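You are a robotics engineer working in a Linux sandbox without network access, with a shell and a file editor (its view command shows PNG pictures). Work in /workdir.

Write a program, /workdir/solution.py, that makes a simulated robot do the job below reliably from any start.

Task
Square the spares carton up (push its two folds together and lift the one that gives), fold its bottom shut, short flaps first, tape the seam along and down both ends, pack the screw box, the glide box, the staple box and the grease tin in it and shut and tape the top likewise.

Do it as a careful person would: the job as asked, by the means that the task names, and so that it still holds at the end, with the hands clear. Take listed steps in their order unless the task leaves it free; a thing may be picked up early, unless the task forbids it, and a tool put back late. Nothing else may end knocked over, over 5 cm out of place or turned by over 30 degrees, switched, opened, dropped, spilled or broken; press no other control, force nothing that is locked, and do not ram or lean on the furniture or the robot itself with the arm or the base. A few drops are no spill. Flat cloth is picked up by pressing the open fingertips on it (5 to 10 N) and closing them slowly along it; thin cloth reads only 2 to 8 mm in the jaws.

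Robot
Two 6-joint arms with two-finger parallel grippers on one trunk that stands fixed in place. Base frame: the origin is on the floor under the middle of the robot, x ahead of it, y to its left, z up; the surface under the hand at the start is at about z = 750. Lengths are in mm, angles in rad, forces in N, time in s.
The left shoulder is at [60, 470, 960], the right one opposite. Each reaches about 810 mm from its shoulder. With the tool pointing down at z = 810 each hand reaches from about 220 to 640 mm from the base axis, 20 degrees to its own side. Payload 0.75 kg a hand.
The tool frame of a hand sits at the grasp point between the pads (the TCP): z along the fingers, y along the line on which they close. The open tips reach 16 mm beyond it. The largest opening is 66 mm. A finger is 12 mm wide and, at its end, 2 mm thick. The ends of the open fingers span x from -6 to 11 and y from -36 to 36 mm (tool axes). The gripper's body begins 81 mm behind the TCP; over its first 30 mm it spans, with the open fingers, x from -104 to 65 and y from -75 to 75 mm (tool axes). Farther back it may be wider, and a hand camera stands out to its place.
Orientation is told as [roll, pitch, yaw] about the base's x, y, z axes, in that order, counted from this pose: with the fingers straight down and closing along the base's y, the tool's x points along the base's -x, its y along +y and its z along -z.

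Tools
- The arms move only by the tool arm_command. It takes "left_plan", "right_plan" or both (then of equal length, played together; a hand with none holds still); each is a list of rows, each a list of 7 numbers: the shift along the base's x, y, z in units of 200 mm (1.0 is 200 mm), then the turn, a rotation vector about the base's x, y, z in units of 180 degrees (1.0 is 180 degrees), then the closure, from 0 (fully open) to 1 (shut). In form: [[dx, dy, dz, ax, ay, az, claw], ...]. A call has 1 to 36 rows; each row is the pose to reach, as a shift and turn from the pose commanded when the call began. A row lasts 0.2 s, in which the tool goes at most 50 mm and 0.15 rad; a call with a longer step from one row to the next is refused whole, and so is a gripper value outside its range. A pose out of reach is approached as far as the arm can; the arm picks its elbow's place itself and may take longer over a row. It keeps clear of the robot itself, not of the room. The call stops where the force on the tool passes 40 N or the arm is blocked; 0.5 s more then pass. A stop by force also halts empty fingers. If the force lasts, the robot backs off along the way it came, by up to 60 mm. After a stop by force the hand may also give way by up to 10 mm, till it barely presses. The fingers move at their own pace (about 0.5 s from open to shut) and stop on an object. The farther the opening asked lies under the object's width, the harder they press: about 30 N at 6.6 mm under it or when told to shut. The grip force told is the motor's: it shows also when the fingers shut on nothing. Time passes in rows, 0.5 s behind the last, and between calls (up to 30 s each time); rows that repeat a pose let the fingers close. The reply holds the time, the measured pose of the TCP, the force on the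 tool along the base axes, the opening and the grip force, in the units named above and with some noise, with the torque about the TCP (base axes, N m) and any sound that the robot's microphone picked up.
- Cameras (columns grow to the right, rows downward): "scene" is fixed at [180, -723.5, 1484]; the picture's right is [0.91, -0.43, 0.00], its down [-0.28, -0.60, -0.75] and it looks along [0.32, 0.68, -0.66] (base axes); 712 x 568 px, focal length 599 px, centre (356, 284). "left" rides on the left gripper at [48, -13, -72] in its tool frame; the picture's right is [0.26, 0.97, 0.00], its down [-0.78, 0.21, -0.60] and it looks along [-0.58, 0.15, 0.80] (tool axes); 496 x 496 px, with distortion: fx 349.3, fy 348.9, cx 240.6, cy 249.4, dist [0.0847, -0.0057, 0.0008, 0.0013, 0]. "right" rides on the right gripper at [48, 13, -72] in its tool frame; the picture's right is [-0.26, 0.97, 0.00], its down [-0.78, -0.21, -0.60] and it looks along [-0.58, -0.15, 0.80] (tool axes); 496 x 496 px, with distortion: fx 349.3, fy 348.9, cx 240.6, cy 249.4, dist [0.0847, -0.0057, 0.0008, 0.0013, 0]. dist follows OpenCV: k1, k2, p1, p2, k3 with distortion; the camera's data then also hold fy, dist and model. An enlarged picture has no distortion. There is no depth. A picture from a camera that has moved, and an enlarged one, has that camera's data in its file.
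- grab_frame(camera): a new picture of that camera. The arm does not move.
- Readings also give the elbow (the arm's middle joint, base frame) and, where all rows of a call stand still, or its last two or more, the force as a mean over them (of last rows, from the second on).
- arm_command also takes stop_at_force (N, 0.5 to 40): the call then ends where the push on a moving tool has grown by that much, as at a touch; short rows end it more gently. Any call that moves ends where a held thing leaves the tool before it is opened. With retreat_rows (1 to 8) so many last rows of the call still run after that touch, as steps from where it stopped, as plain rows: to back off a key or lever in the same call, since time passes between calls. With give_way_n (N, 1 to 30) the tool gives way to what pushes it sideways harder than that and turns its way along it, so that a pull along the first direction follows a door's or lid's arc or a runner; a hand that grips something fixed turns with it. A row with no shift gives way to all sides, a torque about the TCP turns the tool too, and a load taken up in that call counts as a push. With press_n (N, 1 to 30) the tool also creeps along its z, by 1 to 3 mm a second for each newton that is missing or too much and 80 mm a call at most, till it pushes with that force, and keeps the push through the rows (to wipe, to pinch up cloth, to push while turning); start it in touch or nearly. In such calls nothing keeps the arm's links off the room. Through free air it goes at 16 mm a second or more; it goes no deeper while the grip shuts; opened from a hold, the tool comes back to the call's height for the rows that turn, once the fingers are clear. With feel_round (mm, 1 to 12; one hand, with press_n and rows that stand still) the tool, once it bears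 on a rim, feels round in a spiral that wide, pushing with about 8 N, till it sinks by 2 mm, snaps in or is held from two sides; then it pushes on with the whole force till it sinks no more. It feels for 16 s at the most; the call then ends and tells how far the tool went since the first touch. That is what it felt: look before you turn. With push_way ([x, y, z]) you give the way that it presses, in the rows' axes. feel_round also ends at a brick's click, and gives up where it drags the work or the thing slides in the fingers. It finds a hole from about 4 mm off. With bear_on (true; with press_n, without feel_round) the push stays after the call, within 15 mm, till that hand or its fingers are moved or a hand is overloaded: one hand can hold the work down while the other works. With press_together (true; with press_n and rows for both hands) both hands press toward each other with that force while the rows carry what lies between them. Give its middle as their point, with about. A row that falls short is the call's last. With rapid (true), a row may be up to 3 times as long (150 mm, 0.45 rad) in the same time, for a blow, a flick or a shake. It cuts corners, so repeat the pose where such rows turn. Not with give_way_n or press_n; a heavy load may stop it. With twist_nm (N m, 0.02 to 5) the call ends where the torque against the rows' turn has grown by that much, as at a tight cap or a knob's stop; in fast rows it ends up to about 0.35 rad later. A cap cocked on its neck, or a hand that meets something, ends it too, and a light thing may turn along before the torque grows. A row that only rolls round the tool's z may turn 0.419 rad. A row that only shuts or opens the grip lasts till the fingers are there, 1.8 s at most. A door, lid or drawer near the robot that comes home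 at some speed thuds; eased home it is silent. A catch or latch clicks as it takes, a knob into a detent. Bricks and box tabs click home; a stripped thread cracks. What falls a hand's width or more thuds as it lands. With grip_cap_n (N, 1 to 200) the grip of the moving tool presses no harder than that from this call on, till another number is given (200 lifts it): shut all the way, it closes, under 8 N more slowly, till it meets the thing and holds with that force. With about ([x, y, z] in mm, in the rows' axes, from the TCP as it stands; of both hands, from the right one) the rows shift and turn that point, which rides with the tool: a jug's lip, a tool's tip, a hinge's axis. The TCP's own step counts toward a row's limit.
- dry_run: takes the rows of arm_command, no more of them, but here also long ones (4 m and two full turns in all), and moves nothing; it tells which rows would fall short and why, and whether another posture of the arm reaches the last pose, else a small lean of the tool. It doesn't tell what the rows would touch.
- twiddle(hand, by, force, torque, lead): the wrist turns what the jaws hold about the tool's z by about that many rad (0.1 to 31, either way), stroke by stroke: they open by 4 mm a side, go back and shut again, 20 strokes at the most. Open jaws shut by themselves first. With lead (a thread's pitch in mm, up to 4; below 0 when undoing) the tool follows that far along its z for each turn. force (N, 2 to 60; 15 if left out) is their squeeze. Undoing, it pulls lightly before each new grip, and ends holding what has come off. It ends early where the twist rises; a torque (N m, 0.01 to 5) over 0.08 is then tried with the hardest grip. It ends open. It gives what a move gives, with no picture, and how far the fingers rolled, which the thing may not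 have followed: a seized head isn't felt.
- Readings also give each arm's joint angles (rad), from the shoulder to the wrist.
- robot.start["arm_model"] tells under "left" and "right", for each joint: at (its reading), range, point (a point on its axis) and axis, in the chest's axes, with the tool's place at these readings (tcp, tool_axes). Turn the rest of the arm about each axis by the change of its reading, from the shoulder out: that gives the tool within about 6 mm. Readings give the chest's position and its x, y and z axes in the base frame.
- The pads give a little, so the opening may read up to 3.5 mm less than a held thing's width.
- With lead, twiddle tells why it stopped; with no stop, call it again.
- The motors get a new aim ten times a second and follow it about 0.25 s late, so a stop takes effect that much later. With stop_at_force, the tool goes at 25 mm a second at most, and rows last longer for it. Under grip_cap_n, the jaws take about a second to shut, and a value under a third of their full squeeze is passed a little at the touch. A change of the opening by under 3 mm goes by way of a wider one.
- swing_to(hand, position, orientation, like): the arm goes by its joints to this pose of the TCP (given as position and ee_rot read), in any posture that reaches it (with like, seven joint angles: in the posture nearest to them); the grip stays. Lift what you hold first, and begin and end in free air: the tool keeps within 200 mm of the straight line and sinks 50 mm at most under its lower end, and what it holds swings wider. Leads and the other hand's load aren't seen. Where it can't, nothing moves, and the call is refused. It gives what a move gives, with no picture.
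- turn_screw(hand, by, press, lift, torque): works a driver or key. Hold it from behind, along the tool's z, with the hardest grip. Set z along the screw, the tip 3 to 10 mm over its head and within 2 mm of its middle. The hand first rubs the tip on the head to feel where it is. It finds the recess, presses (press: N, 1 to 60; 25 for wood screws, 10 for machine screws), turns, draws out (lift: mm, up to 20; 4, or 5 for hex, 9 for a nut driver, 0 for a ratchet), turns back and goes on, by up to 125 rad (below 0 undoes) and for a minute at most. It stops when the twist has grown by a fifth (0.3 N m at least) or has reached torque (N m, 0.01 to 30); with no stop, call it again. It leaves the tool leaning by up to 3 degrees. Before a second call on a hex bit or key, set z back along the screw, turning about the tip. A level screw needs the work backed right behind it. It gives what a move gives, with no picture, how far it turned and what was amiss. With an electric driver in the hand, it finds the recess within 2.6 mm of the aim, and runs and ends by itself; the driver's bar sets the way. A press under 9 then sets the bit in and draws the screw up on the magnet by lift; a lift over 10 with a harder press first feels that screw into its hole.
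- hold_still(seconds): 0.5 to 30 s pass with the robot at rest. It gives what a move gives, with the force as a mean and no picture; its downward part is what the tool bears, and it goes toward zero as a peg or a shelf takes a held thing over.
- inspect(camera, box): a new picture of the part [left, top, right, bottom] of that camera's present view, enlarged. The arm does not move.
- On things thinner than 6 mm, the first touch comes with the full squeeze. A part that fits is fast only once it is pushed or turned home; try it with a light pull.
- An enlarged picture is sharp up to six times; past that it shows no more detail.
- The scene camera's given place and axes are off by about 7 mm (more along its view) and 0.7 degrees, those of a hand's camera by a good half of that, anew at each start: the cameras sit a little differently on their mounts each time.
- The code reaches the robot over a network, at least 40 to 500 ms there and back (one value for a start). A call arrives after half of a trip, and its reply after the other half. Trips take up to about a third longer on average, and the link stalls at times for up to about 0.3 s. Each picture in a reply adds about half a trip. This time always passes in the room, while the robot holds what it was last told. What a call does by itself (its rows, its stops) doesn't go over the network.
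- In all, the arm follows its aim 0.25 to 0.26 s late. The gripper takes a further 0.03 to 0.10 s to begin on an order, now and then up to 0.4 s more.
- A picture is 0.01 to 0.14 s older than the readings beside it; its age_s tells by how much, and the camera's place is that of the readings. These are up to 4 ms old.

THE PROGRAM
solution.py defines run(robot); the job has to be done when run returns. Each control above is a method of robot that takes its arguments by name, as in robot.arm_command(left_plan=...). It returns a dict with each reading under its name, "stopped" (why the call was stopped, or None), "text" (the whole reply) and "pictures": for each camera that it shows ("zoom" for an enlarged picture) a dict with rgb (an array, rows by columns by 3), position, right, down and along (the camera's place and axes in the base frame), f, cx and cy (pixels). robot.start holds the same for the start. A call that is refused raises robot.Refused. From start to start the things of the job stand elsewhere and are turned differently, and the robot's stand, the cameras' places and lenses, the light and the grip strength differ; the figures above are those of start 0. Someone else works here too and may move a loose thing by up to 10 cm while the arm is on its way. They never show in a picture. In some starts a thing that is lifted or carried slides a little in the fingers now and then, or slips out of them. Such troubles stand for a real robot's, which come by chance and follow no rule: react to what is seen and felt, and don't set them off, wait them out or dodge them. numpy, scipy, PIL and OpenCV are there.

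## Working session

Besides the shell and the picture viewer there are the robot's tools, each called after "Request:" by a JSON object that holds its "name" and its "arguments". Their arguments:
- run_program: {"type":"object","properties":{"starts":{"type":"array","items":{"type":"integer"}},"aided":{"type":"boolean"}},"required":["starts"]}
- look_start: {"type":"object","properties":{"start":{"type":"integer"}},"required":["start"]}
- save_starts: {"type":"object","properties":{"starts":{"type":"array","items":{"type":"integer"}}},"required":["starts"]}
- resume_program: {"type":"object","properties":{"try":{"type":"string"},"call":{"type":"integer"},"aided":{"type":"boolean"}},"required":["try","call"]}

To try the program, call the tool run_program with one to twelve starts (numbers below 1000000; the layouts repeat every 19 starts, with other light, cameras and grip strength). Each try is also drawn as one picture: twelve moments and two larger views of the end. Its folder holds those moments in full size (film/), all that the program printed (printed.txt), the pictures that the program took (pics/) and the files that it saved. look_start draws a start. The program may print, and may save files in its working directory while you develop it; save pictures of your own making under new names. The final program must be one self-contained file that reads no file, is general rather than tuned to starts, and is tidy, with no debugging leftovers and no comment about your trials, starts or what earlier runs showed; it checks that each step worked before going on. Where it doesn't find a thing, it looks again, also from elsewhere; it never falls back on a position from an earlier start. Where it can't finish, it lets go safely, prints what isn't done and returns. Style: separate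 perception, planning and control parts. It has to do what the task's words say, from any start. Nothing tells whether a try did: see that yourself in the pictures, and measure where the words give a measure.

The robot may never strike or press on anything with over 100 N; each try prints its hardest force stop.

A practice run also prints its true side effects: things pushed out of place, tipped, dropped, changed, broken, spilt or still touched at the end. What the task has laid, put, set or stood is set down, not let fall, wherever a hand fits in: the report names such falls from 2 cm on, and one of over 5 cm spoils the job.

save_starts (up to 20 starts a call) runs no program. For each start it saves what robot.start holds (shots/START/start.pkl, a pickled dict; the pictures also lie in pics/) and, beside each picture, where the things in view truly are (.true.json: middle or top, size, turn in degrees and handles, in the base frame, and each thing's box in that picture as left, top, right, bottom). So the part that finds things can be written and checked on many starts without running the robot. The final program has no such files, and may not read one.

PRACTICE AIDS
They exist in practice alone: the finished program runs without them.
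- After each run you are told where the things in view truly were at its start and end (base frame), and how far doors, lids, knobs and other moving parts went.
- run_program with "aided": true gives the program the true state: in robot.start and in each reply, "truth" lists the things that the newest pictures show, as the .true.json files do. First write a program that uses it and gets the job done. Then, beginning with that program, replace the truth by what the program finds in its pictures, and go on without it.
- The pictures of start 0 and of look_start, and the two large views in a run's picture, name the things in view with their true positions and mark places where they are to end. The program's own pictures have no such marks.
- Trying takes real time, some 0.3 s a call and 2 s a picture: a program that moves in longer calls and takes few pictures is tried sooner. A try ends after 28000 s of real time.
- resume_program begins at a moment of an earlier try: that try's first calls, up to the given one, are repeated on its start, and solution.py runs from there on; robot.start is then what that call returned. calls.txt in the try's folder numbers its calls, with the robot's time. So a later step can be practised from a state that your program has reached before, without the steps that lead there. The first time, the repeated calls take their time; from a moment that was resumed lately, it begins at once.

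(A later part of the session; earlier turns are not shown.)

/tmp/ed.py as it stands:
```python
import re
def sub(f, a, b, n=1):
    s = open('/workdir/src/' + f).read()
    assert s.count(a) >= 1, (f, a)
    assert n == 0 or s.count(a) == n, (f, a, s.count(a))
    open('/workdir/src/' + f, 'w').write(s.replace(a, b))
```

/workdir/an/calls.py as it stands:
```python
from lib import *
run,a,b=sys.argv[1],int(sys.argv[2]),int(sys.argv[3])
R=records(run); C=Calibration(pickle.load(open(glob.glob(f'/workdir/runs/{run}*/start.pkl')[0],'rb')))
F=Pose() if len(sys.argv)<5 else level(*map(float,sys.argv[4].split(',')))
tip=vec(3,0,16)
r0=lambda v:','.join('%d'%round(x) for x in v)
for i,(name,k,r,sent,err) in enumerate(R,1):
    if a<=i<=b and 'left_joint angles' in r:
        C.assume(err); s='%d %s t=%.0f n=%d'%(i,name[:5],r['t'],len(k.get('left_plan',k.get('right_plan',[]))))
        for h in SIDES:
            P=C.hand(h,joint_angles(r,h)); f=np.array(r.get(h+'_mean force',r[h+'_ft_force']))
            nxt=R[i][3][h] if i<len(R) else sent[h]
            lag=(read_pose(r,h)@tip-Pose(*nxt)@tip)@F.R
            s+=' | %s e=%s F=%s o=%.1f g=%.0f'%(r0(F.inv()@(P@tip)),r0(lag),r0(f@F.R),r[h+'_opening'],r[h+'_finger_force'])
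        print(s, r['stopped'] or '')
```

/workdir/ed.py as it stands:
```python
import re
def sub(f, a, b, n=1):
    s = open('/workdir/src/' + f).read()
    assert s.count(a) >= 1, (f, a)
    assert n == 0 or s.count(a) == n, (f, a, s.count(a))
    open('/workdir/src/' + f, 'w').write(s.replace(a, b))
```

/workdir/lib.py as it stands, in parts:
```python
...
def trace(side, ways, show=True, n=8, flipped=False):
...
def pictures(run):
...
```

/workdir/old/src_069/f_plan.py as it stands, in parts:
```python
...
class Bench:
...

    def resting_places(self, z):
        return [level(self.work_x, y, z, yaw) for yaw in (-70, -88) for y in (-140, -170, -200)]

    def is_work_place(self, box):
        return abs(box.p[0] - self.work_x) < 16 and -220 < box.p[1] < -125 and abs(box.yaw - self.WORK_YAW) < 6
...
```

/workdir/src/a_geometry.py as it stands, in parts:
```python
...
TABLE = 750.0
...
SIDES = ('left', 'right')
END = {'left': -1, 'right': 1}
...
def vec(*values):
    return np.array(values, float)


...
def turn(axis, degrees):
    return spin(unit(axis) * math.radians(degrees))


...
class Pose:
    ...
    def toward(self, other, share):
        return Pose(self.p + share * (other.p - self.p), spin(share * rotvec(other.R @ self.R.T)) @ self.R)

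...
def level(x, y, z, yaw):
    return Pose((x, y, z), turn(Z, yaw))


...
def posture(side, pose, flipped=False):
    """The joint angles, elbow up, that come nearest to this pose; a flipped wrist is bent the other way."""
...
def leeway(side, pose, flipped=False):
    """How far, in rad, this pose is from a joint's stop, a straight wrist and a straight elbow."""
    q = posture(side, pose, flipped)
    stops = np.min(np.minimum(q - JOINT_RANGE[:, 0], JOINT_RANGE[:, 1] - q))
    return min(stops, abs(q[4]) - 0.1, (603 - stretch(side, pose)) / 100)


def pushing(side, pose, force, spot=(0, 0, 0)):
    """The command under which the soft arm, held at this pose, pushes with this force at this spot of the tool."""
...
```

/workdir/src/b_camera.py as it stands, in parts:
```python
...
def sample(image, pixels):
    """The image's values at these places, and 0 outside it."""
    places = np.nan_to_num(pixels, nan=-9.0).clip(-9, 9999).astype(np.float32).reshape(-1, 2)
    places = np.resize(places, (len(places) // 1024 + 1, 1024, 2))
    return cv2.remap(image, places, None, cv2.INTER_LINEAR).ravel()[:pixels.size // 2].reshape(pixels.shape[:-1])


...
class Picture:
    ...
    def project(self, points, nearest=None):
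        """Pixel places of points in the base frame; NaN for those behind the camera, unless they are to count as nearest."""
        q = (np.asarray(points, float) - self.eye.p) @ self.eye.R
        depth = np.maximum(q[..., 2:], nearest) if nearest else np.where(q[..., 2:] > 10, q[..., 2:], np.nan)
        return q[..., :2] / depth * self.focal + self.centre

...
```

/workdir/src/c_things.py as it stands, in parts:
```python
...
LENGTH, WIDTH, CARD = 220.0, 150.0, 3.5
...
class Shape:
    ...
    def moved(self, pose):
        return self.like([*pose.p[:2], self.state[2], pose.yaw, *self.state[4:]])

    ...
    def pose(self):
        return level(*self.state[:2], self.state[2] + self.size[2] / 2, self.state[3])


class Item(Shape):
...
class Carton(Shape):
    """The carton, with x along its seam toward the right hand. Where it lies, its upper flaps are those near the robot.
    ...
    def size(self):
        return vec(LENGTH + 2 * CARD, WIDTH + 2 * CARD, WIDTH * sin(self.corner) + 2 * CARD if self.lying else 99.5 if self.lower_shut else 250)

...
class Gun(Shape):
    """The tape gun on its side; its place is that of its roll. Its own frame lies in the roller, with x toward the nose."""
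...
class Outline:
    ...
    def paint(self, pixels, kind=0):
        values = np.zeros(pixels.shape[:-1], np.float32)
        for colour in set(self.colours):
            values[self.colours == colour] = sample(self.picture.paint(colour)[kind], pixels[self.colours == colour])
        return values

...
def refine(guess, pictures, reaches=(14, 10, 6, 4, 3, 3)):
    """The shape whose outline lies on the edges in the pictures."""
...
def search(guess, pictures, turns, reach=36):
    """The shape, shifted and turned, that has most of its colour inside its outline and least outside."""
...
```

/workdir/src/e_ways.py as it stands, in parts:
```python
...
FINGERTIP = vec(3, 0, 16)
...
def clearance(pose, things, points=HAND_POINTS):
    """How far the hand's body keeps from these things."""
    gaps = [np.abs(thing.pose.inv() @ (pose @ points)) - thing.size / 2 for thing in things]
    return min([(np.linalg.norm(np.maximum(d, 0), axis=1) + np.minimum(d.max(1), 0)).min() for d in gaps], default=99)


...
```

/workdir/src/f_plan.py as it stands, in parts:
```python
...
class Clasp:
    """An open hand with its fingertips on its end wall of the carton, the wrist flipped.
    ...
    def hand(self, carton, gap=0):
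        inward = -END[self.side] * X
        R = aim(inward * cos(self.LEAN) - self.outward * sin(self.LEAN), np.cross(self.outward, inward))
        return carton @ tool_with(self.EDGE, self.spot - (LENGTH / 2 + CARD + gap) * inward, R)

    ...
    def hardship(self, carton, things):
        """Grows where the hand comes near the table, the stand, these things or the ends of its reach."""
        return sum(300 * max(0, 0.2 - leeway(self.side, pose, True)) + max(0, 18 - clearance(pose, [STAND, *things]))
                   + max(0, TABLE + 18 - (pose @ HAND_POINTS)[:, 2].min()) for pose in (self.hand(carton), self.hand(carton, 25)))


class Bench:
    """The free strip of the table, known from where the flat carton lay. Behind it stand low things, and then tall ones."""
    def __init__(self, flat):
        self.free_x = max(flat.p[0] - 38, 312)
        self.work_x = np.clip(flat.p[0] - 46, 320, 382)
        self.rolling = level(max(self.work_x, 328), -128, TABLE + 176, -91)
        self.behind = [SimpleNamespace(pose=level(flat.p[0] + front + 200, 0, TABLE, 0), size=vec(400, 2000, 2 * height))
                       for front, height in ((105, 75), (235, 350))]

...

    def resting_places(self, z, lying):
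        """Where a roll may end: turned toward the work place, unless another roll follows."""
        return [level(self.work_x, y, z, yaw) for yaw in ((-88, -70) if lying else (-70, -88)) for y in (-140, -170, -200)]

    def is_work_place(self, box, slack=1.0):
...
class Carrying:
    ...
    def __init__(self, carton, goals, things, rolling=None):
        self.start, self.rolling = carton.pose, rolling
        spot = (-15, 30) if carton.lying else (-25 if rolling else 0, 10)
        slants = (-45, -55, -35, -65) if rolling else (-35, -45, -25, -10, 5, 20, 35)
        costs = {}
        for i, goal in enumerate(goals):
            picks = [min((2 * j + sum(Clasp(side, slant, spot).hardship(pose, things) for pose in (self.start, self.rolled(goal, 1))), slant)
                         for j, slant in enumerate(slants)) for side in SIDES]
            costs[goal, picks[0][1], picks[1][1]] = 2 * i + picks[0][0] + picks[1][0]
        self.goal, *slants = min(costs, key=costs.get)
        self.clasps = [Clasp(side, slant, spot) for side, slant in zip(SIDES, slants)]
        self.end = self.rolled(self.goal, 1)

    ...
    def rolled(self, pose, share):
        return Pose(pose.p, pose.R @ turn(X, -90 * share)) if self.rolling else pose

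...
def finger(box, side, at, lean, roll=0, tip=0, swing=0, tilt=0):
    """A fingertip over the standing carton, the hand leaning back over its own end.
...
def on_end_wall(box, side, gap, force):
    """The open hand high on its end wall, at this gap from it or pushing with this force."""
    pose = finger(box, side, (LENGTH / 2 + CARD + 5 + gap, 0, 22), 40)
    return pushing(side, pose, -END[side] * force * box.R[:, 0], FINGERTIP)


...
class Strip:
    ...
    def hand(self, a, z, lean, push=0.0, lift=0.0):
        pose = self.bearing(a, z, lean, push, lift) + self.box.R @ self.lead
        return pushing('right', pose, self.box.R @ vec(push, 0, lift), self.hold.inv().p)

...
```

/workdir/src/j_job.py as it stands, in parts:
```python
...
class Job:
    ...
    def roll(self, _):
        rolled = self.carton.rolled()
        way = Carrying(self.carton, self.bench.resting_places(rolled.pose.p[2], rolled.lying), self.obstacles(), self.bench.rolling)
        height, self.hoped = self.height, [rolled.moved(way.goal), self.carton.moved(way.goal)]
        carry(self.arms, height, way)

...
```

View /workdir/view/a.png

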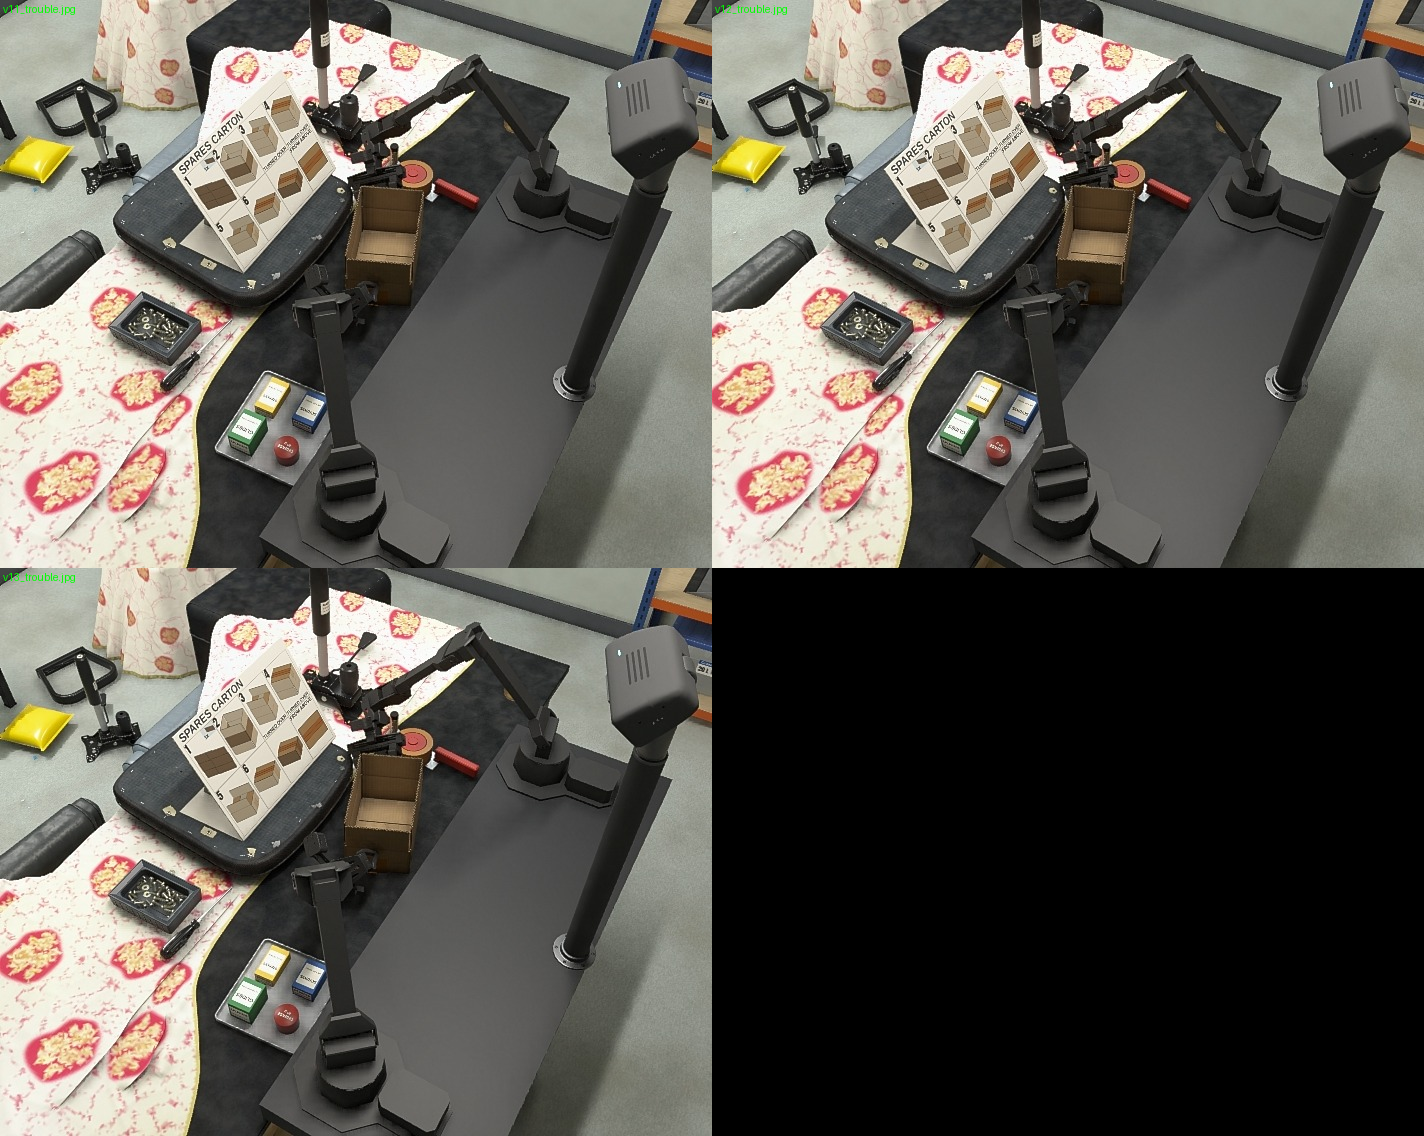

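```bash
cd /workdir && cat > an/roll3.py <<'E'
from lib import *
for xc0,front in ((329,434),(329,465),(370,473),(420,523)):
    B=Bench(level(xc0,0,0,-90)); B.behind[0].pose.p[0]=front+200; B.behind[1].pose.p[0]=front+330
    c=Carton(B.work_x,-144,-86,True,True,92); gun=Gun(front-73,-570,750,0)
    r=c.rolled()
    print(xc0,front)
    for yaw in (-70,-79,-88):
      for y in (-140,-200):
        goal=level(B.work_x,y,r.pose.p[2],yaw); end=Pose(goal.p,goal.R@turn(X,-90)); s='%d %d'%(yaw,y)
        for side in SIDES:
            s+=' | '
            for sl in (-35,-45,-55,-65,-75):
                k=Clasp(side,sl,(-15,30)); 
                s+=' %d:%.0f+%.0f(%.0f,%.2f)'%(sl,k.hardship(c.pose,B.behind+[gun]),k.hardship(end,B.behind+[gun]),clearance(k.hand(end),B.behind),leeway(side,k.hand(end),True))
        print(s)
E
./py an/roll3.py
```

```text
329 434
-70 -140 |  -35:0+12(45,0.47) -45:0+0(45,0.52) -55:0+0(49,0.57) -65:9+0(59,0.54) -75:0+0(74,0.45) |  -35:0+241(-55,0.08) -45:0+159(-48,0.18) -55:0+118(-41,0.28) -65:0+93(-28,0.38) -75:0+71(-16,0.48)
-70 -200 |  -35:0+12(45,0.39) -45:0+0(45,0.44) -55:0+0(49,0.48) -65:9+0(59,0.42) -75:0+0(74,0.33) |  -35:0+271(-55,0.03) -45:0+190(-48,0.13) -55:0+121(-41,0.23) -65:0+93(-28,0.32) -75:0+71(-16,0.42)
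-79 -140 |  -35:0+25(9,0.40) -45:0+13(9,0.45) -55:0+0(18,0.50) -65:9+0(33,0.55) -75:0+0(42,0.53) |  -35:0+127(-37,0.22) -45:0+105(-32,0.31) -55:0+96(-30,0.41) -65:0+93(-28,0.51) -75:0+66(-15,0.60)
-79 -200 |  -35:0+25(9,0.31) -45:0+13(9,0.36) -55:0+0(18,0.41) -65:9+0(33,0.45) -75:0+0(42,0.43) |  -35:0+157(-37,0.16) -45:0+105(-32,0.25) -55:0+96(-30,0.35) -65:0+93(-28,0.44) -75:0+66(-15,0.53)
-88 -140 |  -35:0+90(-21,0.30) -45:0+56(-10,0.36) -55:0+43(-4,0.42) -65:9+29(3,0.47) -75:0+10(13,0.51) |  -35:0+103(-27,0.34) -45:0+75(-19,0.43) -55:0+59(-11,0.52) -65:0+45(-4,0.61) -75:0+41(-2,0.70)
-88 -200 |  -35:0+91(-21,0.20) -45:0+56(-10,0.26) -55:0+43(-4,0.31) -65:9+29(3,0.36) -75:0+10(13,0.41) |  -35:0+103(-27,0.28) -45:0+75(-19,0.37) -55:0+59(-11,0.46) -65:0+45(-4,0.54) -75:0+41(-2,0.63)
329 465
-70 -140 |  -35:0+12(69,0.47) -45:0+0(76,0.52) -55:0+0(80,0.57) -65:9+0(88,0.54) -75:0+0(101,0.45) |  -35:0+204(-37,0.08) -45:0+132(-33,0.18) -55:0+97(-30,0.28) -65:0+91(-27,0.38) -75:0+66(-15,0.48)
-70 -200 |  -35:0+12(69,0.39) -45:0+0(76,0.44) -55:0+0(80,0.48) -65:9+0(88,0.42) -75:0+0(101,0.33) |  -35:0+234(-37,0.03) -45:0+163(-33,0.13) -55:0+101(-30,0.23) -65:0+91(-27,0.32) -75:0+66(-15,0.42)
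-79 -140 |  -35:0+12(40,0.40) -45:0+0(40,0.45) -55:0+0(47,0.50) -65:9+0(58,0.55) -75:0+0(71,0.53) |  -35:0+99(-21,0.22) -45:0+76(-20,0.31) -55:0+58(-9,0.41) -65:0+57(-8,0.51) -75:0+44(-2,0.60)
-79 -200 |  -35:0+12(40,0.31) -45:0+0(40,0.36) -55:0+0(47,0.41) -65:9+0(58,0.45) -75:0+0(71,0.43) |  -35:0+130(-21,0.16) -45:0+76(-20,0.25) -55:0+58(-9,0.35) -65:0+57(-8,0.44) -75:0+44(-2,0.53)
-88 -140 |  -35:0+34(7,0.30) -45:0+22(6,0.36) -55:0+0(19,0.42) -65:9+0(32,0.47) -75:0+0(40,0.51) |  -35:0+64(-7,0.34) -45:0+37(-1,0.43) -55:0+18(9,0.52) -65:0+0(19,0.61) -75:0+0(27,0.70)
-88 -200 |  -35:0+36(7,0.20) -45:0+22(6,0.26) -55:0+0(19,0.31) -65:9+0(32,0.36) -75:0+0(40,0.41) |  -35:0+64(-7,0.28) -45:0+37(-1,0.37) -55:0+18(9,0.46) -65:0+0(19,0.54) -75:0+0(27,0.63)
370 473
-70 -140 |  -35:0+12(71,0.47) -45:0+0(80,0.52) -55:0+0(84,0.56) -65:1+0(92,0.54) -75:0+0(104,0.45) |  -35:0+209(-37,0.07) -45:0+129(-29,0.17) -55:0+96(-30,0.27) -65:0+87(-23,0.38) -75:0+66(-15,0.47)
-70 -200 |  -35:0+12(71,0.38) -45:0+0(80,0.43) -55:0+0(84,0.47) -65:1+0(92,0.43) -75:0+0(104,0.32) |  -35:0+239(-37,0.03) -45:0+161(-29,0.12) -55:0+102(-30,0.22) -65:0+87(-23,0.32) -75:0+66(-15,0.41)
-79 -140 |  -35:0+12(44,0.39) -45:0+0(44,0.45) -55:0+0(51,0.50) -65:1+0(61,0.54) -75:0+0(75,0.53) |  -35:0+97(-21,0.21) -45:0+72(-16,0.31) -55:0+50(-5,0.40) -65:0+49(-4,0.50) -75:0+41(-2,0.59)
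-79 -200 |  -35:0+12(44,0.30) -45:0+0(44,0.36) -55:0+0(51,0.40) -65:1+0(61,0.44) -75:0+0(75,0.43) |  -35:0+130(-21,0.15) -45:0+72(-16,0.25) -55:0+50(-5,0.34) -65:0+49(-4,0.43) -75:0+41(-2,0.52)
-88 -140 |  -35:0+26(11,0.30) -45:0+14(10,0.35) -55:0+0(22,0.41) -65:1+0(35,0.46) -75:0+0(44,0.51) |  -35:0+56(-3,0.33) -45:0+37(-1,0.42) -55:0+13(12,0.52) -65:0+0(22,0.61) -75:0+0(31,0.69)
-88 -200 |  -35:0+30(11,0.19) -45:0+14(10,0.25) -55:0+0(22,0.30) -65:1+0(35,0.36) -75:0+0(44,0.40) |  -35:0+56(-3,0.27) -45:0+37(-1,0.36) -55:0+13(12,0.45) -65:0+0(22,0.54) -75:0+0(31,0.62)
420 523
-70 -140 |  -35:0+12(71,0.40) -45:0+0(80,0.45) -55:0+0(84,0.50) -65:0+0(92,0.54) -75:0+0(104,0.44) |  -35:0+281(-37,-0.04) -45:0+197(-29,0.06) -55:0+126(-30,0.17) -65:0+87(-23,0.28) -75:0+66(-15,0.38)
-70 -200 |  -35:0+12(71,0.31) -45:0+0(80,0.36) -55:0+0(84,0.40) -65:0+0(92,0.44) -75:0+0(104,0.33) |  -35:0+314(-37,-0.10) -45:0+231(-29,0.01) -55:0+161(-30,0.11) -65:0+94(-23,0.22) -75:0+66(-15,0.32)
-79 -140 |  -35:0+12(44,0.31) -45:0+0(44,0.37) -55:0+0(51,0.42) -65:0+0(61,0.47) -75:0+0(75,0.51) |  -35:0+151(-21,0.12) -45:0+77(-16,0.22) -55:0+50(-5,0.32) -65:0+49(-4,0.42) -75:0+41(-2,0.52)
-79 -200 |  -35:0+12(44,0.21) -45:0+0(44,0.27) -55:0+0(51,0.32) -65:0+0(61,0.37) -75:0+0(75,0.40) |  -35:0+190(-21,0.05) -45:0+112(-16,0.15) -55:0+50(-5,0.25) -65:0+49(-4,0.36) -75:0+41(-2,0.45)
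-88 -140 |  -35:0+30(11,0.19) -45:0+14(10,0.25) -55:0+0(22,0.31) -65:0+0(35,0.37) -75:0+0(44,0.42) |  -35:0+56(-3,0.26) -45:0+37(-1,0.35) -55:0+13(12,0.45) -65:0+0(22,0.55) -75:0+0(31,0.62)
-88 -200 |  -35:0+94(11,0.05) -45:0+40(10,0.13) -55:0+2(22,0.19) -65:0+0(35,0.25) -75:0+0(44,0.31) |  -35:0+72(-3,0.19) -45:0+37(-1,0.29) -55:0+13(12,0.38) -65:0+0(22,0.48) -75:0+0(31,0.57)
```

```bash
cd /workdir && for r in 085_start{38,40,49,50,53,54,55,56} 082_start{39,42,43,45,46}; do echo -n "$r: "; grep -B1 -E "^== (stand it|place it|lay it|fold the bottom|open)" runs/$r/log.txt | grep "see carton" | sed -E 's/.*carton \[([-0-9]+,[-0-9]+),7..,([-0-9]+),([0-9]+).*/(\1 \2 c\3)/' | tr '\n' ' '; echo; done; grep -A4 "== place it for packing 0" runs/085_start40/log.txt | cut -c1-220
```

```text
085_start38: (397,-147 -94 c78) (388,-137 -89 c91) (381,-152 -49 c88) (385,-143 -86 c92) (385,-168 -89 c93) (383,-148 -53 c92) 
085_start40: (313,28 -90 c78) (325,-138 -89 c92) (322,-149 -49 c88) (323,-143 -87 c92) (321,-138 -90 c93) (338,-76 -56 c93) (324,-144 -53 c93) 
085_start49: (336,-110 -90 c78) (330,-140 -69 c89) (328,-150 -50 c89) (329,-172 -86 c92) (329,-169 -89 c93) (331,-146 -53 c93) 
085_start50: (339,-52 -90 c79) (335,-139 -69 c89) (333,-149 -50 c89) (335,-142 -87 c92) (334,-139 -89 c93) (335,-148 -53 c92) 
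085_start53: (319,-172 -90 c79) (320,-139 -68 c88) (322,-149 -50 c90) (322,-143 -86 c92) (322,-138 -90 c93) (324,-147 -53 c93) 
085_start54: (376,-64 -90 c79) (376,-138 -89 c92) (370,-151 -50 c89) (372,-143 -87 c92) (372,-139 -90 c93) (375,-146 -53 c93) 
085_start55: (335,-100 -95 c78) (339,-139 -69 c89) (338,-149 -50 c89) (338,-173 -86 c92) (340,-169 -90 c93) (339,-148 -53 c92) 
085_start56: (370,-139 -92 c78) (366,-138 -88 c91) (361,-150 -50 c89) (365,-141 -86 c92) (365,-137 -89 c93) (363,-148 -52 c92) 
082_start39: (383,-161 -90 c78) (386,-140 -88 c90) (383,-151 -50 c89) (386,-144 -87 c92) (387,-140 -89 c93) (386,-145 -52 c93) 
082_start42: (366,-156 -90 c78) (366,-139 -89 c91) (362,-150 -49 c88) (363,-142 -87 c91) (363,-140 -89 c92) (365,-147 -51 c92) 
082_start43: (407,-65 -90 c78) (387,-140 -88 c90) (382,-151 -49 c88) (383,-143 -86 c92) (386,-139 -89 c93) (382,-149 -53 c92) 
082_start45: (342,-221 -93 c78) (346,-141 -86 c88) (347,-151 -50 c89) (349,-143 -86 c92) (349,-168 -89 c92) (348,-149 -53 c93) 
082_start46: (358,-143 -90 c78) (362,-140 -88 c92) (354,-152 -49 c88) (360,-173 -86 c92) (359,-170 -89 c93) (356,-150 -53 c92) 
== place it for packing 0 t=555 c=244
      !  left hand out of reach, approached as far as the arm can row 6 (row 6: the arm can't take that pose from this posture; short by 6.0 mm and 0.035 rad)
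   TROUBLE Trouble('left hand out of reach, approached as far as the arm can') t=569 c=250 @ move:1143 < together:1148 < slide:1338 < place:1629
     t=569 | l p=274,-25,830 e=0,0,0 a=0.0 F=2,-3,-5 o=65.8 | r p=373,-259,835 e=0,0,0 a=0.0 F=-4,-10,2 o=66.1
    see carton [338,-76,749,-56,93,-1,0,0,2] m=0.78 d=0.5 Sc | true 338,-80,800 yaw -56 lw88 fbf90 lbf90 bbf90 rbf90 t=589 c=261
```

```bash
cd /workdir && cat > /tmp/t.py <<'E'
from lib import *
def hand(box,side,lean,force=9,z=22):
    pose = finger(box, side, (LENGTH / 2 + CARD + 5 , 0, z), lean)
    return pushing(side, pose, -END[side] * force * box.R[:, 0], FINGERTIP)
for x in (320,350,382):
  for lean in (40,33,28):
    a,b=level(x,-138,800,-90),level(x,-150,800,-50)
    print(x,lean,[ (s,trace(s,[hand(a.toward(b,k),s,lean) for k in np.linspace(0,1,6)],False,n=3)) for s in SIDES], [round(posture('left',hand(a.toward(b,k),'left',lean))[4],2) for k in np.linspace(0,1,6)])
E
./py /tmp/t.py
```

```text
320 40 [('left', (np.float64(-0.0), np.float64(0.51))), ('right', (np.float64(0.64), np.float64(0.05)))] [np.float64(0.47), np.float64(0.31), np.float64(0.17), np.float64(0.1), np.float64(0.21), np.float64(0.36)]
320 33 [('left', (np.float64(0.2), np.float64(0.18))), ('right', (np.float64(0.56), np.float64(0.05)))] [np.float64(0.54), np.float64(0.42), np.float64(0.33), np.float64(0.3), np.float64(0.35), np.float64(0.46)]
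320 28 [('left', (np.float64(0.35), np.float64(0.13))), ('right', (np.float64(0.53), np.float64(0.04)))] [np.float64(0.62), np.float64(0.52), np.float64(0.46), np.float64(0.45), np.float64(0.48), np.float64(0.57)]
350 40 [('left', (np.float64(0.02), np.float64(0.41))), ('right', (np.float64(0.58), np.float64(0.06)))] [np.float64(0.53), np.float64(0.37), np.float64(0.22), np.float64(0.12), np.float64(0.19), np.float64(0.33)]
350 33 [('left', (np.float64(0.23), np.float64(0.17))), ('right', (np.float64(0.6), np.float64(0.05)))] [np.float64(0.6), np.float64(0.47), np.float64(0.37), np.float64(0.33), np.float64(0.36), np.float64(0.45)]
350 28 [('left', (np.float64(0.37), np.float64(0.12))), ('right', (np.float64(0.57), np.float64(0.05)))] [np.float64(0.68), np.float64(0.58), np.float64(0.5), np.float64(0.47), np.float64(0.5), np.float64(0.57)]
382 40 [('left', (np.float64(0.06), np.float64(0.32))), ('right', (np.float64(0.49), np.float64(0.06)))] [np.float64(0.59), np.float64(0.43), np.float64(0.28), np.float64(0.17), np.float64(0.18), np.float64(0.31)]
382 33 [('left', (np.float64(0.26), np.float64(0.15))), ('right', (np.float64(0.54), np.float64(0.06)))] [np.float64(0.67), np.float64(0.53), np.float64(0.43), np.float64(0.37), np.float64(0.38), np.float64(0.45)]
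382 28 [('left', (np.float64(0.41), np.float64(0.11))), ('right', (np.float64(0.58), np.float64(0.05)))] [np.float64(0.75), np.float64(0.64), np.float64(0.56), np.float64(0.51), np.float64(0.52), np.float64(0.58)]
```

```bash
cd /workdir && cat an/tapes.py; ./py an/tapes.py 085_start{53,55,56,38,40}; grep -A14 "== tape the bottom 0" runs/085_start53/log.txt | cut -c1-200
```

```text
from lib import *
import re
ims=[]
for run in sys.argv[1:]:
    P=pictures(run); L=open(glob.glob(f'/workdir/runs/{run}*/log.txt')[0]).read().split('\n')
    for i,l in enumerate(L):
        if 'cover' in l:
            m=re.search(r"\[([-\d,]+)\] m=\S+ d=\S+ (\w)(\w).*c=(\d+)",L[i-1]); st=list(map(float,m[1].split(','))); c=Carton(0,0,0,False,m[3]=='c').like(st); k=int(m[4])
            Q=[q for q in P if k-4<q.call<=k][-2:]; c=refine(c,Q); row=[]
            def ortho(p,o,u,v,nu,nv):
                g=o+np.arange(nu)[None,:,None]*u+np.arange(nv)[:,None,None]*v
                px=p.project(c.pose@g).astype(np.float32); return cv2.remap(p.rgb,px[...,0],px[...,1],cv2.INTER_CUBIC)
            row=[ortho(Q[0],vec(-113.5,-80,-55),Y,Z,160,110).transpose(1,0,2)[::-1],ortho(Q[0],vec(-125,80,51.5),X,-Y,250,160),ortho(Q[1],vec(113.5,80,55),-Z,-Y,110,160)]
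            im=np.hstack(row); im[80,::6]=0; ims.append(im); print(run,k,l.strip()[:60])
grid(ims,3 if len(ims)>4 else 2,160 if len(ims)>4 else 240)
085_start53 204 cover [0.98, 1.0, 0.5]
085_start53 267 cover [1.0, 1.0, 1.0]
085_start53 645 cover [1.0, 1.0, 1.0]
085_start55 203 cover [1.0, 1.0, 1.0]
085_start55 563 cover [1.0, 1.0, 1.0]
085_start56 203 cover [1.0, 1.0, 1.0]
085_start56 565 cover [1.0, 1.0, 1.0]
085_start38 202 cover [1.0, 1.0, 1.0]
085_start38 562 cover [1.0, 1.0, 1.0]
085_start40 205 cover [1.0, 1.0, 1.0]
085_start40 585 cover [1.0, 1.0, 1.0]
== tape the bottom 0 t=320 c=142
    see tape gun [389,-573,746,0] m=0.85 d=0.8 | true 395,-569,779 yaw 1.0 t=331 c=144
    conf tape gun [389,-573,746,0] m=0.77 d=0.3 | true 395,-569,779 yaw 1.0 t=340 c=147
    take_gun done   t=353 c=152
    hold [-199.1, 32.7, -11.1] [-1.0, -3.2, 0.4] t=371 c=159
    see carton [320,-153,748,-50,88,87,88,49,46] m=0.90 d=0.5 So | true 322,-153,874 yaw -50 lw87 lbf89 fbf47 bbf49 rbf89 t=374 c=161
      ~ 392.8 heard: rip
      ~ 395.2 heard: rip
      ~ 400.4 heard: snap, rip
      ~ 402.6 heard: rip
      ~ 412.1 heard: rip, rip
      ~ 413.2 heard: rip
      ~ 426.9 heard: rip
      ~ 428.2 heard: rip
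    lay_strip done   t=435 c=187
```

View /workdir/view/a.png

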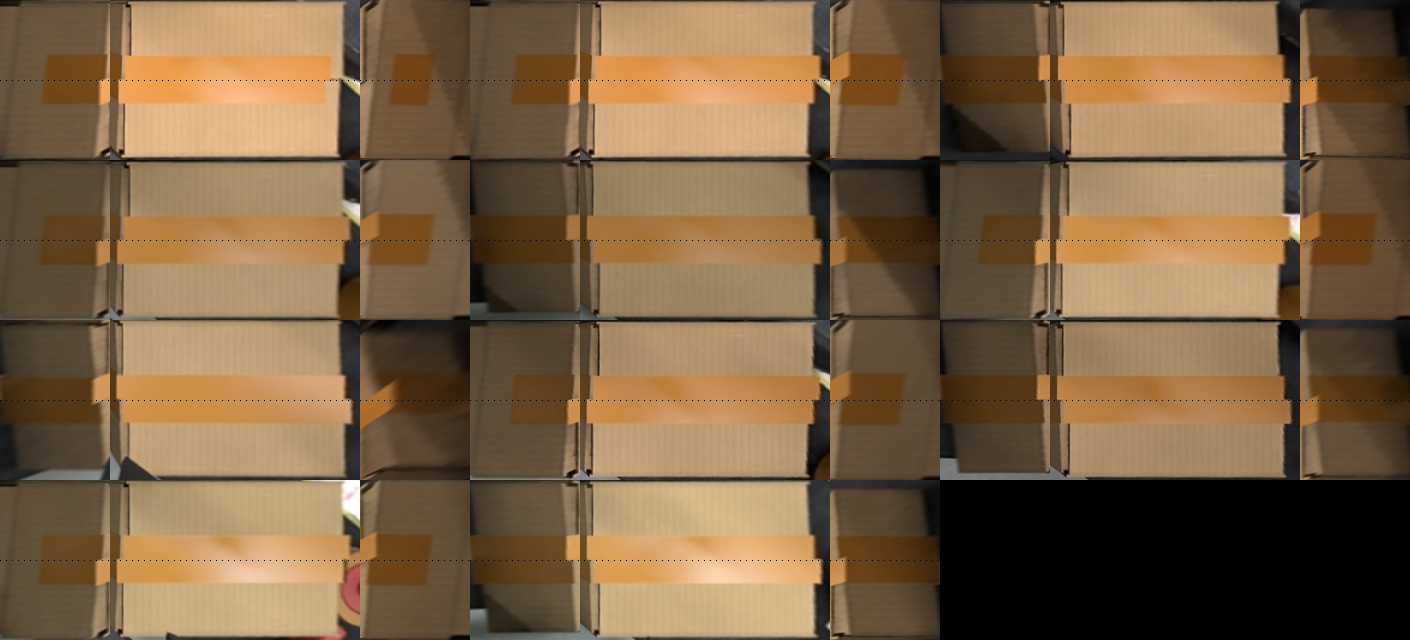

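```bash
cd /workdir && ./py an/calls.py 085_start53 162 176 320,-153,875,-50 | cut -c1-200; grep -E "heard" runs/085_start49/log.txt | head -8 | tr '\n' ' '; echo; ./py an/calls.py 085_start49 160 174 328,-150,875,-49 | cut -c1-200
```

```text
162 arm_c t=381 n=14 | -171,56,233 e=0,1,-4 F=-3,0,-2 o=66.0 g=0 | 272,11,196 e=1,-2,-10 F=3,3,1 o=21.8 g=20 
163 arm_c t=384 n=10 | -27,-1,127 e=-4,-1,-6 F=1,0,4 o=66.0 g=0 | 272,11,195 e=1,-2,-11 F=3,1,-1 o=21.8 g=20 
164 arm_c t=385 n=2 | -26,0,102 e=-3,0,-5 F=2,-1,4 o=66.0 g=0 | 272,11,195 e=1,-2,-11 F=-1,-1,-4 o=21.8 g=21 
165 arm_c t=386 n=3 | -21,-3,75 e=0,-3,2 F=2,-1,8 o=66.0 g=0 | 272,11,195 e=1,-2,-11 F=-1,-1,-3 o=21.8 g=20 
166 arm_c t=388 n=6 | -22,0,52 e=11,-3,29 F=13,-4,20 o=65.1 g=0 | 272,11,195 e=1,-2,-11 F=-1,-2,-3 o=21.8 g=20 
167 arm_c t=390 n=5 | -22,0,53 e=11,-3,29 F=11,-5,19 o=65.1 g=0 | 255,10,167 e=3,-1,-19 F=11,10,-2 o=21.8 g=20 
168 arm_c t=391 n=3 | -22,0,53 e=11,-3,29 F=12,-5,20 o=65.1 g=0 | 238,15,161 e=2,-1,-19 F=9,10,-2 o=21.8 g=20 
169 arm_c t=393 n=5 | -22,0,52 e=11,-3,29 F=9,-4,19 o=65.1 g=0 | 225,20,165 e=21,-6,-8 F=6,0,-1 o=24.8 g=21 
170 arm_c t=395 n=8 | -22,0,52 e=10,-2,29 F=11,-3,19 o=65.1 g=0 | 222,20,213 e=11,-2,-23 F=3,2,-10 o=25.4 g=21 
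171 arm_c t=399 n=14 | -22,0,52 e=10,-2,29 F=9,-3,19 o=65.1 g=0 | 108,19,250 e=1,2,-13 F=2,10,4 o=21.8 g=20 
172 arm_c t=400 n=4 | -22,1,51 e=11,-1,29 F=9,-3,18 o=65.2 g=0 | 88,22,251 e=4,1,10 F=0,3,15 o=21.8 g=19 
173 arm_c t=403 n=7 | -22,1,53 e=11,-1,29 F=8,-2,18 o=65.2 g=0 | 30,23,252 e=5,-1,1 F=3,-7,2 o=21.8 g=20 
174 arm_c t=404 n=5 | -21,1,94 e=-2,2,-32 F=1,-1,-6 o=65.8 g=0 | 30,24,251 e=5,0,1 F=2,-5,2 o=21.8 g=19 
175 arm_c t=408 n=15 | -60,86,103 e=0,1,-9 F=5,0,2 o=40.1 g=0 | 30,23,251 e=5,0,1 F=3,-4,4 o=21.8 g=20 
176 arm_c t=412 n=15 | -61,86,103 e=0,1,-10 F=4,0,2 o=40.1 g=0 | -84,22,252 e=5,1,3 F=6,-5,3 o=21.8 g=20 
      ~ 380.8 heard: rip       ~ 383.7 heard: rip       ~ 388.6 heard: rip       ~ 390.7 heard: rip       ~ 399.9 heard: rip, rip       ~ 401.0 heard: rip       ~ 414.2 heard: rip       ~ 416.9 heard: rip 
160 arm_c t=369 n=14 | -162,51,230 e=1,0,-5 F=-6,3,-2 o=65.6 g=0 | 272,10,200 e=1,-4,-8 F=2,0,0 o=21.8 g=22 
161 arm_c t=372 n=11 | -27,-2,129 e=-1,2,-6 F=2,-1,4 o=65.6 g=0 | 272,10,199 e=1,-4,-10 F=1,1,0 o=21.8 g=22 
162 arm_c t=373 n=2 | -25,-2,104 e=0,1,-5 F=1,-1,5 o=65.6 g=0 | 272,9,198 e=1,-4,-10 F=2,0,0 o=21.8 g=23 
163 arm_c t=374 n=3 | -23,-4,76 e=2,0,1 F=3,-2,8 o=66.1 g=1 | 272,10,198 e=1,-5,-11 F=2,1,-1 o=21.8 g=22 
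164 arm_c t=376 n=6 | -24,-4,55 e=10,-3,30 F=5,-2,18 o=64.4 g=0 | 272,10,199 e=1,-5,-11 F=0,0,-1 o=21.8 g=22 
165 arm_c t=378 n=5 | -24,-4,55 e=10,-3,30 F=6,-2,17 o=64.4 g=0 | 255,11,169 e=3,-1,-21 F=10,9,-3 o=21.8 g=22 
166 arm_c t=379 n=3 | -24,-4,54 e=10,-3,30 F=13,-6,20 o=64.4 g=0 | 239,17,162 e=3,0,-21 F=10,10,-3 o=21.8 g=23 
167 arm_c t=381 n=5 | -24,-4,55 e=10,-3,30 F=11,-5,19 o=64.4 g=0 | 225,19,169 e=22,-7,-9 F=6,0,-2 o=23.9 g=24 
168 arm_c t=384 n=8 | -24,-3,54 e=10,-3,30 F=10,-4,20 o=64.5 g=0 | 213,23,218 e=3,1,-23 F=5,4,-8 o=22.6 g=24 
169 arm_c t=387 n=14 | -25,-3,54 e=10,-2,30 F=11,-3,20 o=64.5 g=0 | 106,20,252 e=2,3,-12 F=2,9,3 o=21.6 g=22 
170 arm_c t=389 n=4 | -25,-3,54 e=10,-2,30 F=11,-4,18 o=64.5 g=0 | 86,18,255 e=4,2,3 F=2,7,11 o=21.7 g=22 
171 arm_c t=391 n=7 | -24,-4,54 e=10,-2,29 F=9,-3,19 o=64.5 g=0 | 30,23,254 e=5,0,0 F=3,-4,1 o=21.7 g=23 
172 arm_c t=392 n=5 | -23,-5,95 e=-1,1,-33 F=2,-2,-6 o=65.4 g=0 | 29,23,254 e=5,0,0 F=1,-3,4 o=21.7 g=22 
173 arm_c t=396 n=15 | -63,82,105 e=1,1,-24 F=17,0,-2 o=39.6 g=0 | 29,23,254 e=4,0,0 F=2,-2,3 o=21.7 g=22 
174 arm_c t=400 n=15 | -64,82,106 e=0,1,-23 F=13,0,-2 o=39.6 g=0 | -85,20,254 e=5,1,2 F=5,-5,2 o=21.7 g=22 
```

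```bash
cd /workdir && cat > /tmp/e.py <<'E'
from ed import sub
sub('f_plan.py','''        self.free_x = max(flat.p[0] - 38, 312)
        self.work_x = np.clip(flat.p[0] - 46, 320, 382)
''','''        depth = max(flat.p[0] + 103, 465)
        self.free_x, self.work_x = depth - 146, np.clip(depth - 149, 320, 382)
''',1)
sub('f_plan.py','''level(flat.p[0] + front + 200, 0, TABLE, 0), size=vec(400, 2000, 2 * height))
                       for front, height in ((105, 75), (235, 350))]''','''level(depth + more + 200, 0, TABLE, 0), size=vec(400, 2000, 2 * height))
                       for more, height in ((0, 75), (125, 350))]''',1)
sub('f_plan.py','''    def resting_places(self, z, lying):
        """Where a roll may end: turned toward the work place, unless another roll follows."""
        return [level(self.work_x, y, z, yaw) for yaw in ((-88, -70) if lying else (-70, -88)) for y in (-140, -170, -200)]
''','''    def resting_places(self, z):
        """Where a roll may end."""
        return [level(self.work_x, y, z, -88) for y in (-140, -170, -200)]
''',1)
sub('j_job.py','resting_places(rolled.pose.p[2], rolled.lying)','resting_places(rolled.pose.p[2])',1)
sub('f_plan.py','slants = (-45, -55, -35, -65) if rolling','slants = (-55, -45, -65, -35, -75) if rolling',1)
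sub('f_plan.py','CARD + 5 + gap, 0, 22), 40)','CARD + 5 + gap, 0, 22), 31)',1)
E
./py /tmp/e.py; cat an/moved.py; ./py an/moved.py 085; for r in 085_start{40,50}; do grep -E "disc|survey" runs/$r/log.txt; done
```

```text
from lib import *
for d in sorted(glob.glob('runs/%s*/rec.pkl'%sys.argv[1])):
    run=d.split('/')[1]; seen={}; hands=[]; out=[]
    for i,(name,k,r,sent,err) in enumerate(records(run)):
        if 'left_position' in r: hands+= [r['left_position'],r['right_position']]
        for t in r.get('truth',[]):
            n=t['name']; c=vec(*t.get('centre',(0,0,0)))
            if n not in ITEMS and n not in ('red tape gun','spares carton','picking tray'): continue
            if n in seen:
                c0,j=seen[n]
                if np.linalg.norm(c-c0)>6 and (len(hands)==j or np.linalg.norm(np.array(hands[max(j-2,0):])-c0,axis=1).min()>(230 if 'carton' in n or 'gun' in n else 60)): out.append((n,i,c0.tolist(),c.tolist()))
            seen[n]=(c,len(hands))
    out and print(run,out[:3])
    survey doubt 2.3 t=41 c=26
    disc carton [339,-45,750,-91,2,0,0,0,0] m=0.98 d=0.2 Lo | true 339,-48,756 yaw -91 
    disc glide box [436,332,753,79] m=0.66 d=0.5 | true 438,325,781 yaw 78
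    disc screw box [324,248,753,78] m=0.66 d=0.5 | true 327,243,771 yaw 78
    disc staple box [415,232,754,79] m=0.75 d=0.4 | true 417,226,768 yaw 78
    disc NOTHING grease tin
    disc glide box [435,332,753,79] m=0.65 d=0.5 | true 438,325,781 yaw 78
    disc screw box [324,248,754,78] m=0.70 d=0.4 | true 327,243,771 yaw 78
    disc staple box [415,232,754,79] m=0.75 d=0.4 | true 417,226,768 yaw 78
    disc NOTHING grease tin
    disc glide box [436,332,754,79] m=0.69 d=0.5 | true 438,325,781 yaw 78
    disc screw box [324,248,754,79] m=0.70 d=0.4 | true 327,243,771 yaw 78
    disc staple box [415,232,754,79] m=0.75 d=0.4 | true 417,226,768 yaw 78
    disc grease tin [345,350,753,-4] m=0.77 d=0.7 | true 348,344,774 yaw -12
    disc tape gun [449,-417,751,0] m=0.81 d=0.6 | true 445,-420,779 yaw 0.0
    survey doubt 2.3 t=44 c=26
    disc carton [366,-120,752,-100,3,0,0,0,0] m=0.88 d=0.2 Lo | true 372,-120,756 yaw -100 
    disc glide box [455,425,755,-90] m=0.64 d=0.6 | true 463,423,783 yaw 90
    disc screw box [363,322,754,-90] m=0.82 d=0.4 | true 371,320,772 yaw 90
    disc staple box [455,324,754,-90] m=0.82 d=0.5 | true 463,321,769 yaw 90
    disc NOTHING grease tin
    disc glide box [455,425,755,-90] m=0.68 d=0.5 | true 463,423,783 yaw 90
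    disc screw box [363,321,754,-90] m=0.82 d=0.4 | true 371,320,772 yaw 90
    disc staple box [455,323,755,-90] m=0.80 d=0.4 | true 463,321,769 yaw 90
    disc grease tin [363,426,753,1] m=0.77 d=0.7 | true 371,424,776 yaw 0
    disc tape gun [435,-419,752,-1] m=0.83 d=0.4 | true 441,-417,779 yaw -1.0
```

```bash
cd /workdir && cat > /tmp/t.py <<'E'
from lib import *
for run,n in (('085_start40',17),('085_start40',18),('085_start40',19),('085_start50',17)):
    pictures_=pictures(run)[:n]
    shape=Item('grease tin',0,0,TABLE+3.5)
    grid_ = np.stack([*np.meshgrid(np.arange(180, 640, 5.0), np.arange(-750, 650, 5.0)), np.full((280, 92), shape.pose.p[2] + shape.size[2] / 2)], -1)
    total, seen = np.zeros(grid_.shape[:2], np.float32), 0.3
    for picture in pictures_:
        pixels = picture.project(grid_)
        total, seen = total + sample(picture.paint(shape.colour)[0] * picture.clear, pixels), seen + sample(picture.clear, pixels)
    share = cv2.GaussianBlur(total / seen, (0, 0), shape.size[0] / 15)
    peaks = (share == cv2.dilate(share, np.ones((9, 9), np.uint8))) & (share > 0.08)
    places = grid_[peaks][np.argsort(-share[peaks])][:10]
    print(run,n,[(int(p[0]),int(p[1]),round(float(s),2),round(float(refine(search(shape.moved(level(*p,0)), pictures_, shape.turns), pictures_).match),2)) for p,s in zip(places,np.sort(share[peaks])[::-1])])
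E
./py /tmp/t.py
```

```text
085_start40 17 [(450, -435, 0.81, 0.29), (635, 605, 0.78, 0.35), (635, -595, 0.78, 0.48), (305, -420, 0.77, 0.41), (345, 350, 0.67, 0.74), (525, 540, 0.62, 0.43), (545, 475, 0.58, 0.38), (625, -430, 0.31, 0.36), (620, 215, 0.29, 0.28), (635, 405, 0.29, 0.21)]
085_start40 18 [(450, -435, 0.81, 0.29), (635, -595, 0.78, 0.48), (305, -420, 0.77, 0.41), (635, 615, 0.68, 0.35), (345, 350, 0.68, 0.74), (515, 545, 0.58, 0.41), (540, 470, 0.57, 0.38), (625, -430, 0.31, 0.36), (620, 215, 0.29, 0.28), (635, 410, 0.27, 0.27)]
085_start40 19 [(450, -435, 0.81, 0.29), (635, -595, 0.78, 0.48), (305, -420, 0.77, 0.41), (345, 350, 0.68, 0.77), (635, 615, 0.68, 0.35), (515, 545, 0.58, 0.41), (540, 470, 0.57, 0.38), (620, 220, 0.34, 0.27), (625, -430, 0.31, 0.36), (635, 410, 0.27, 0.27)]
085_start50 17 [(615, -600, 0.84, 0.5), (435, -435, 0.77, 0.26), (635, 590, 0.67, 0.32), (340, -435, 0.65, 0.32), (360, 425, 0.64, 0.78), (545, 465, 0.54, 0.41), (500, 565, 0.45, 0.47), (610, -440, 0.4, 0.31), (615, 210, 0.36, 0.31), (635, 395, 0.27, 0.29)]
```

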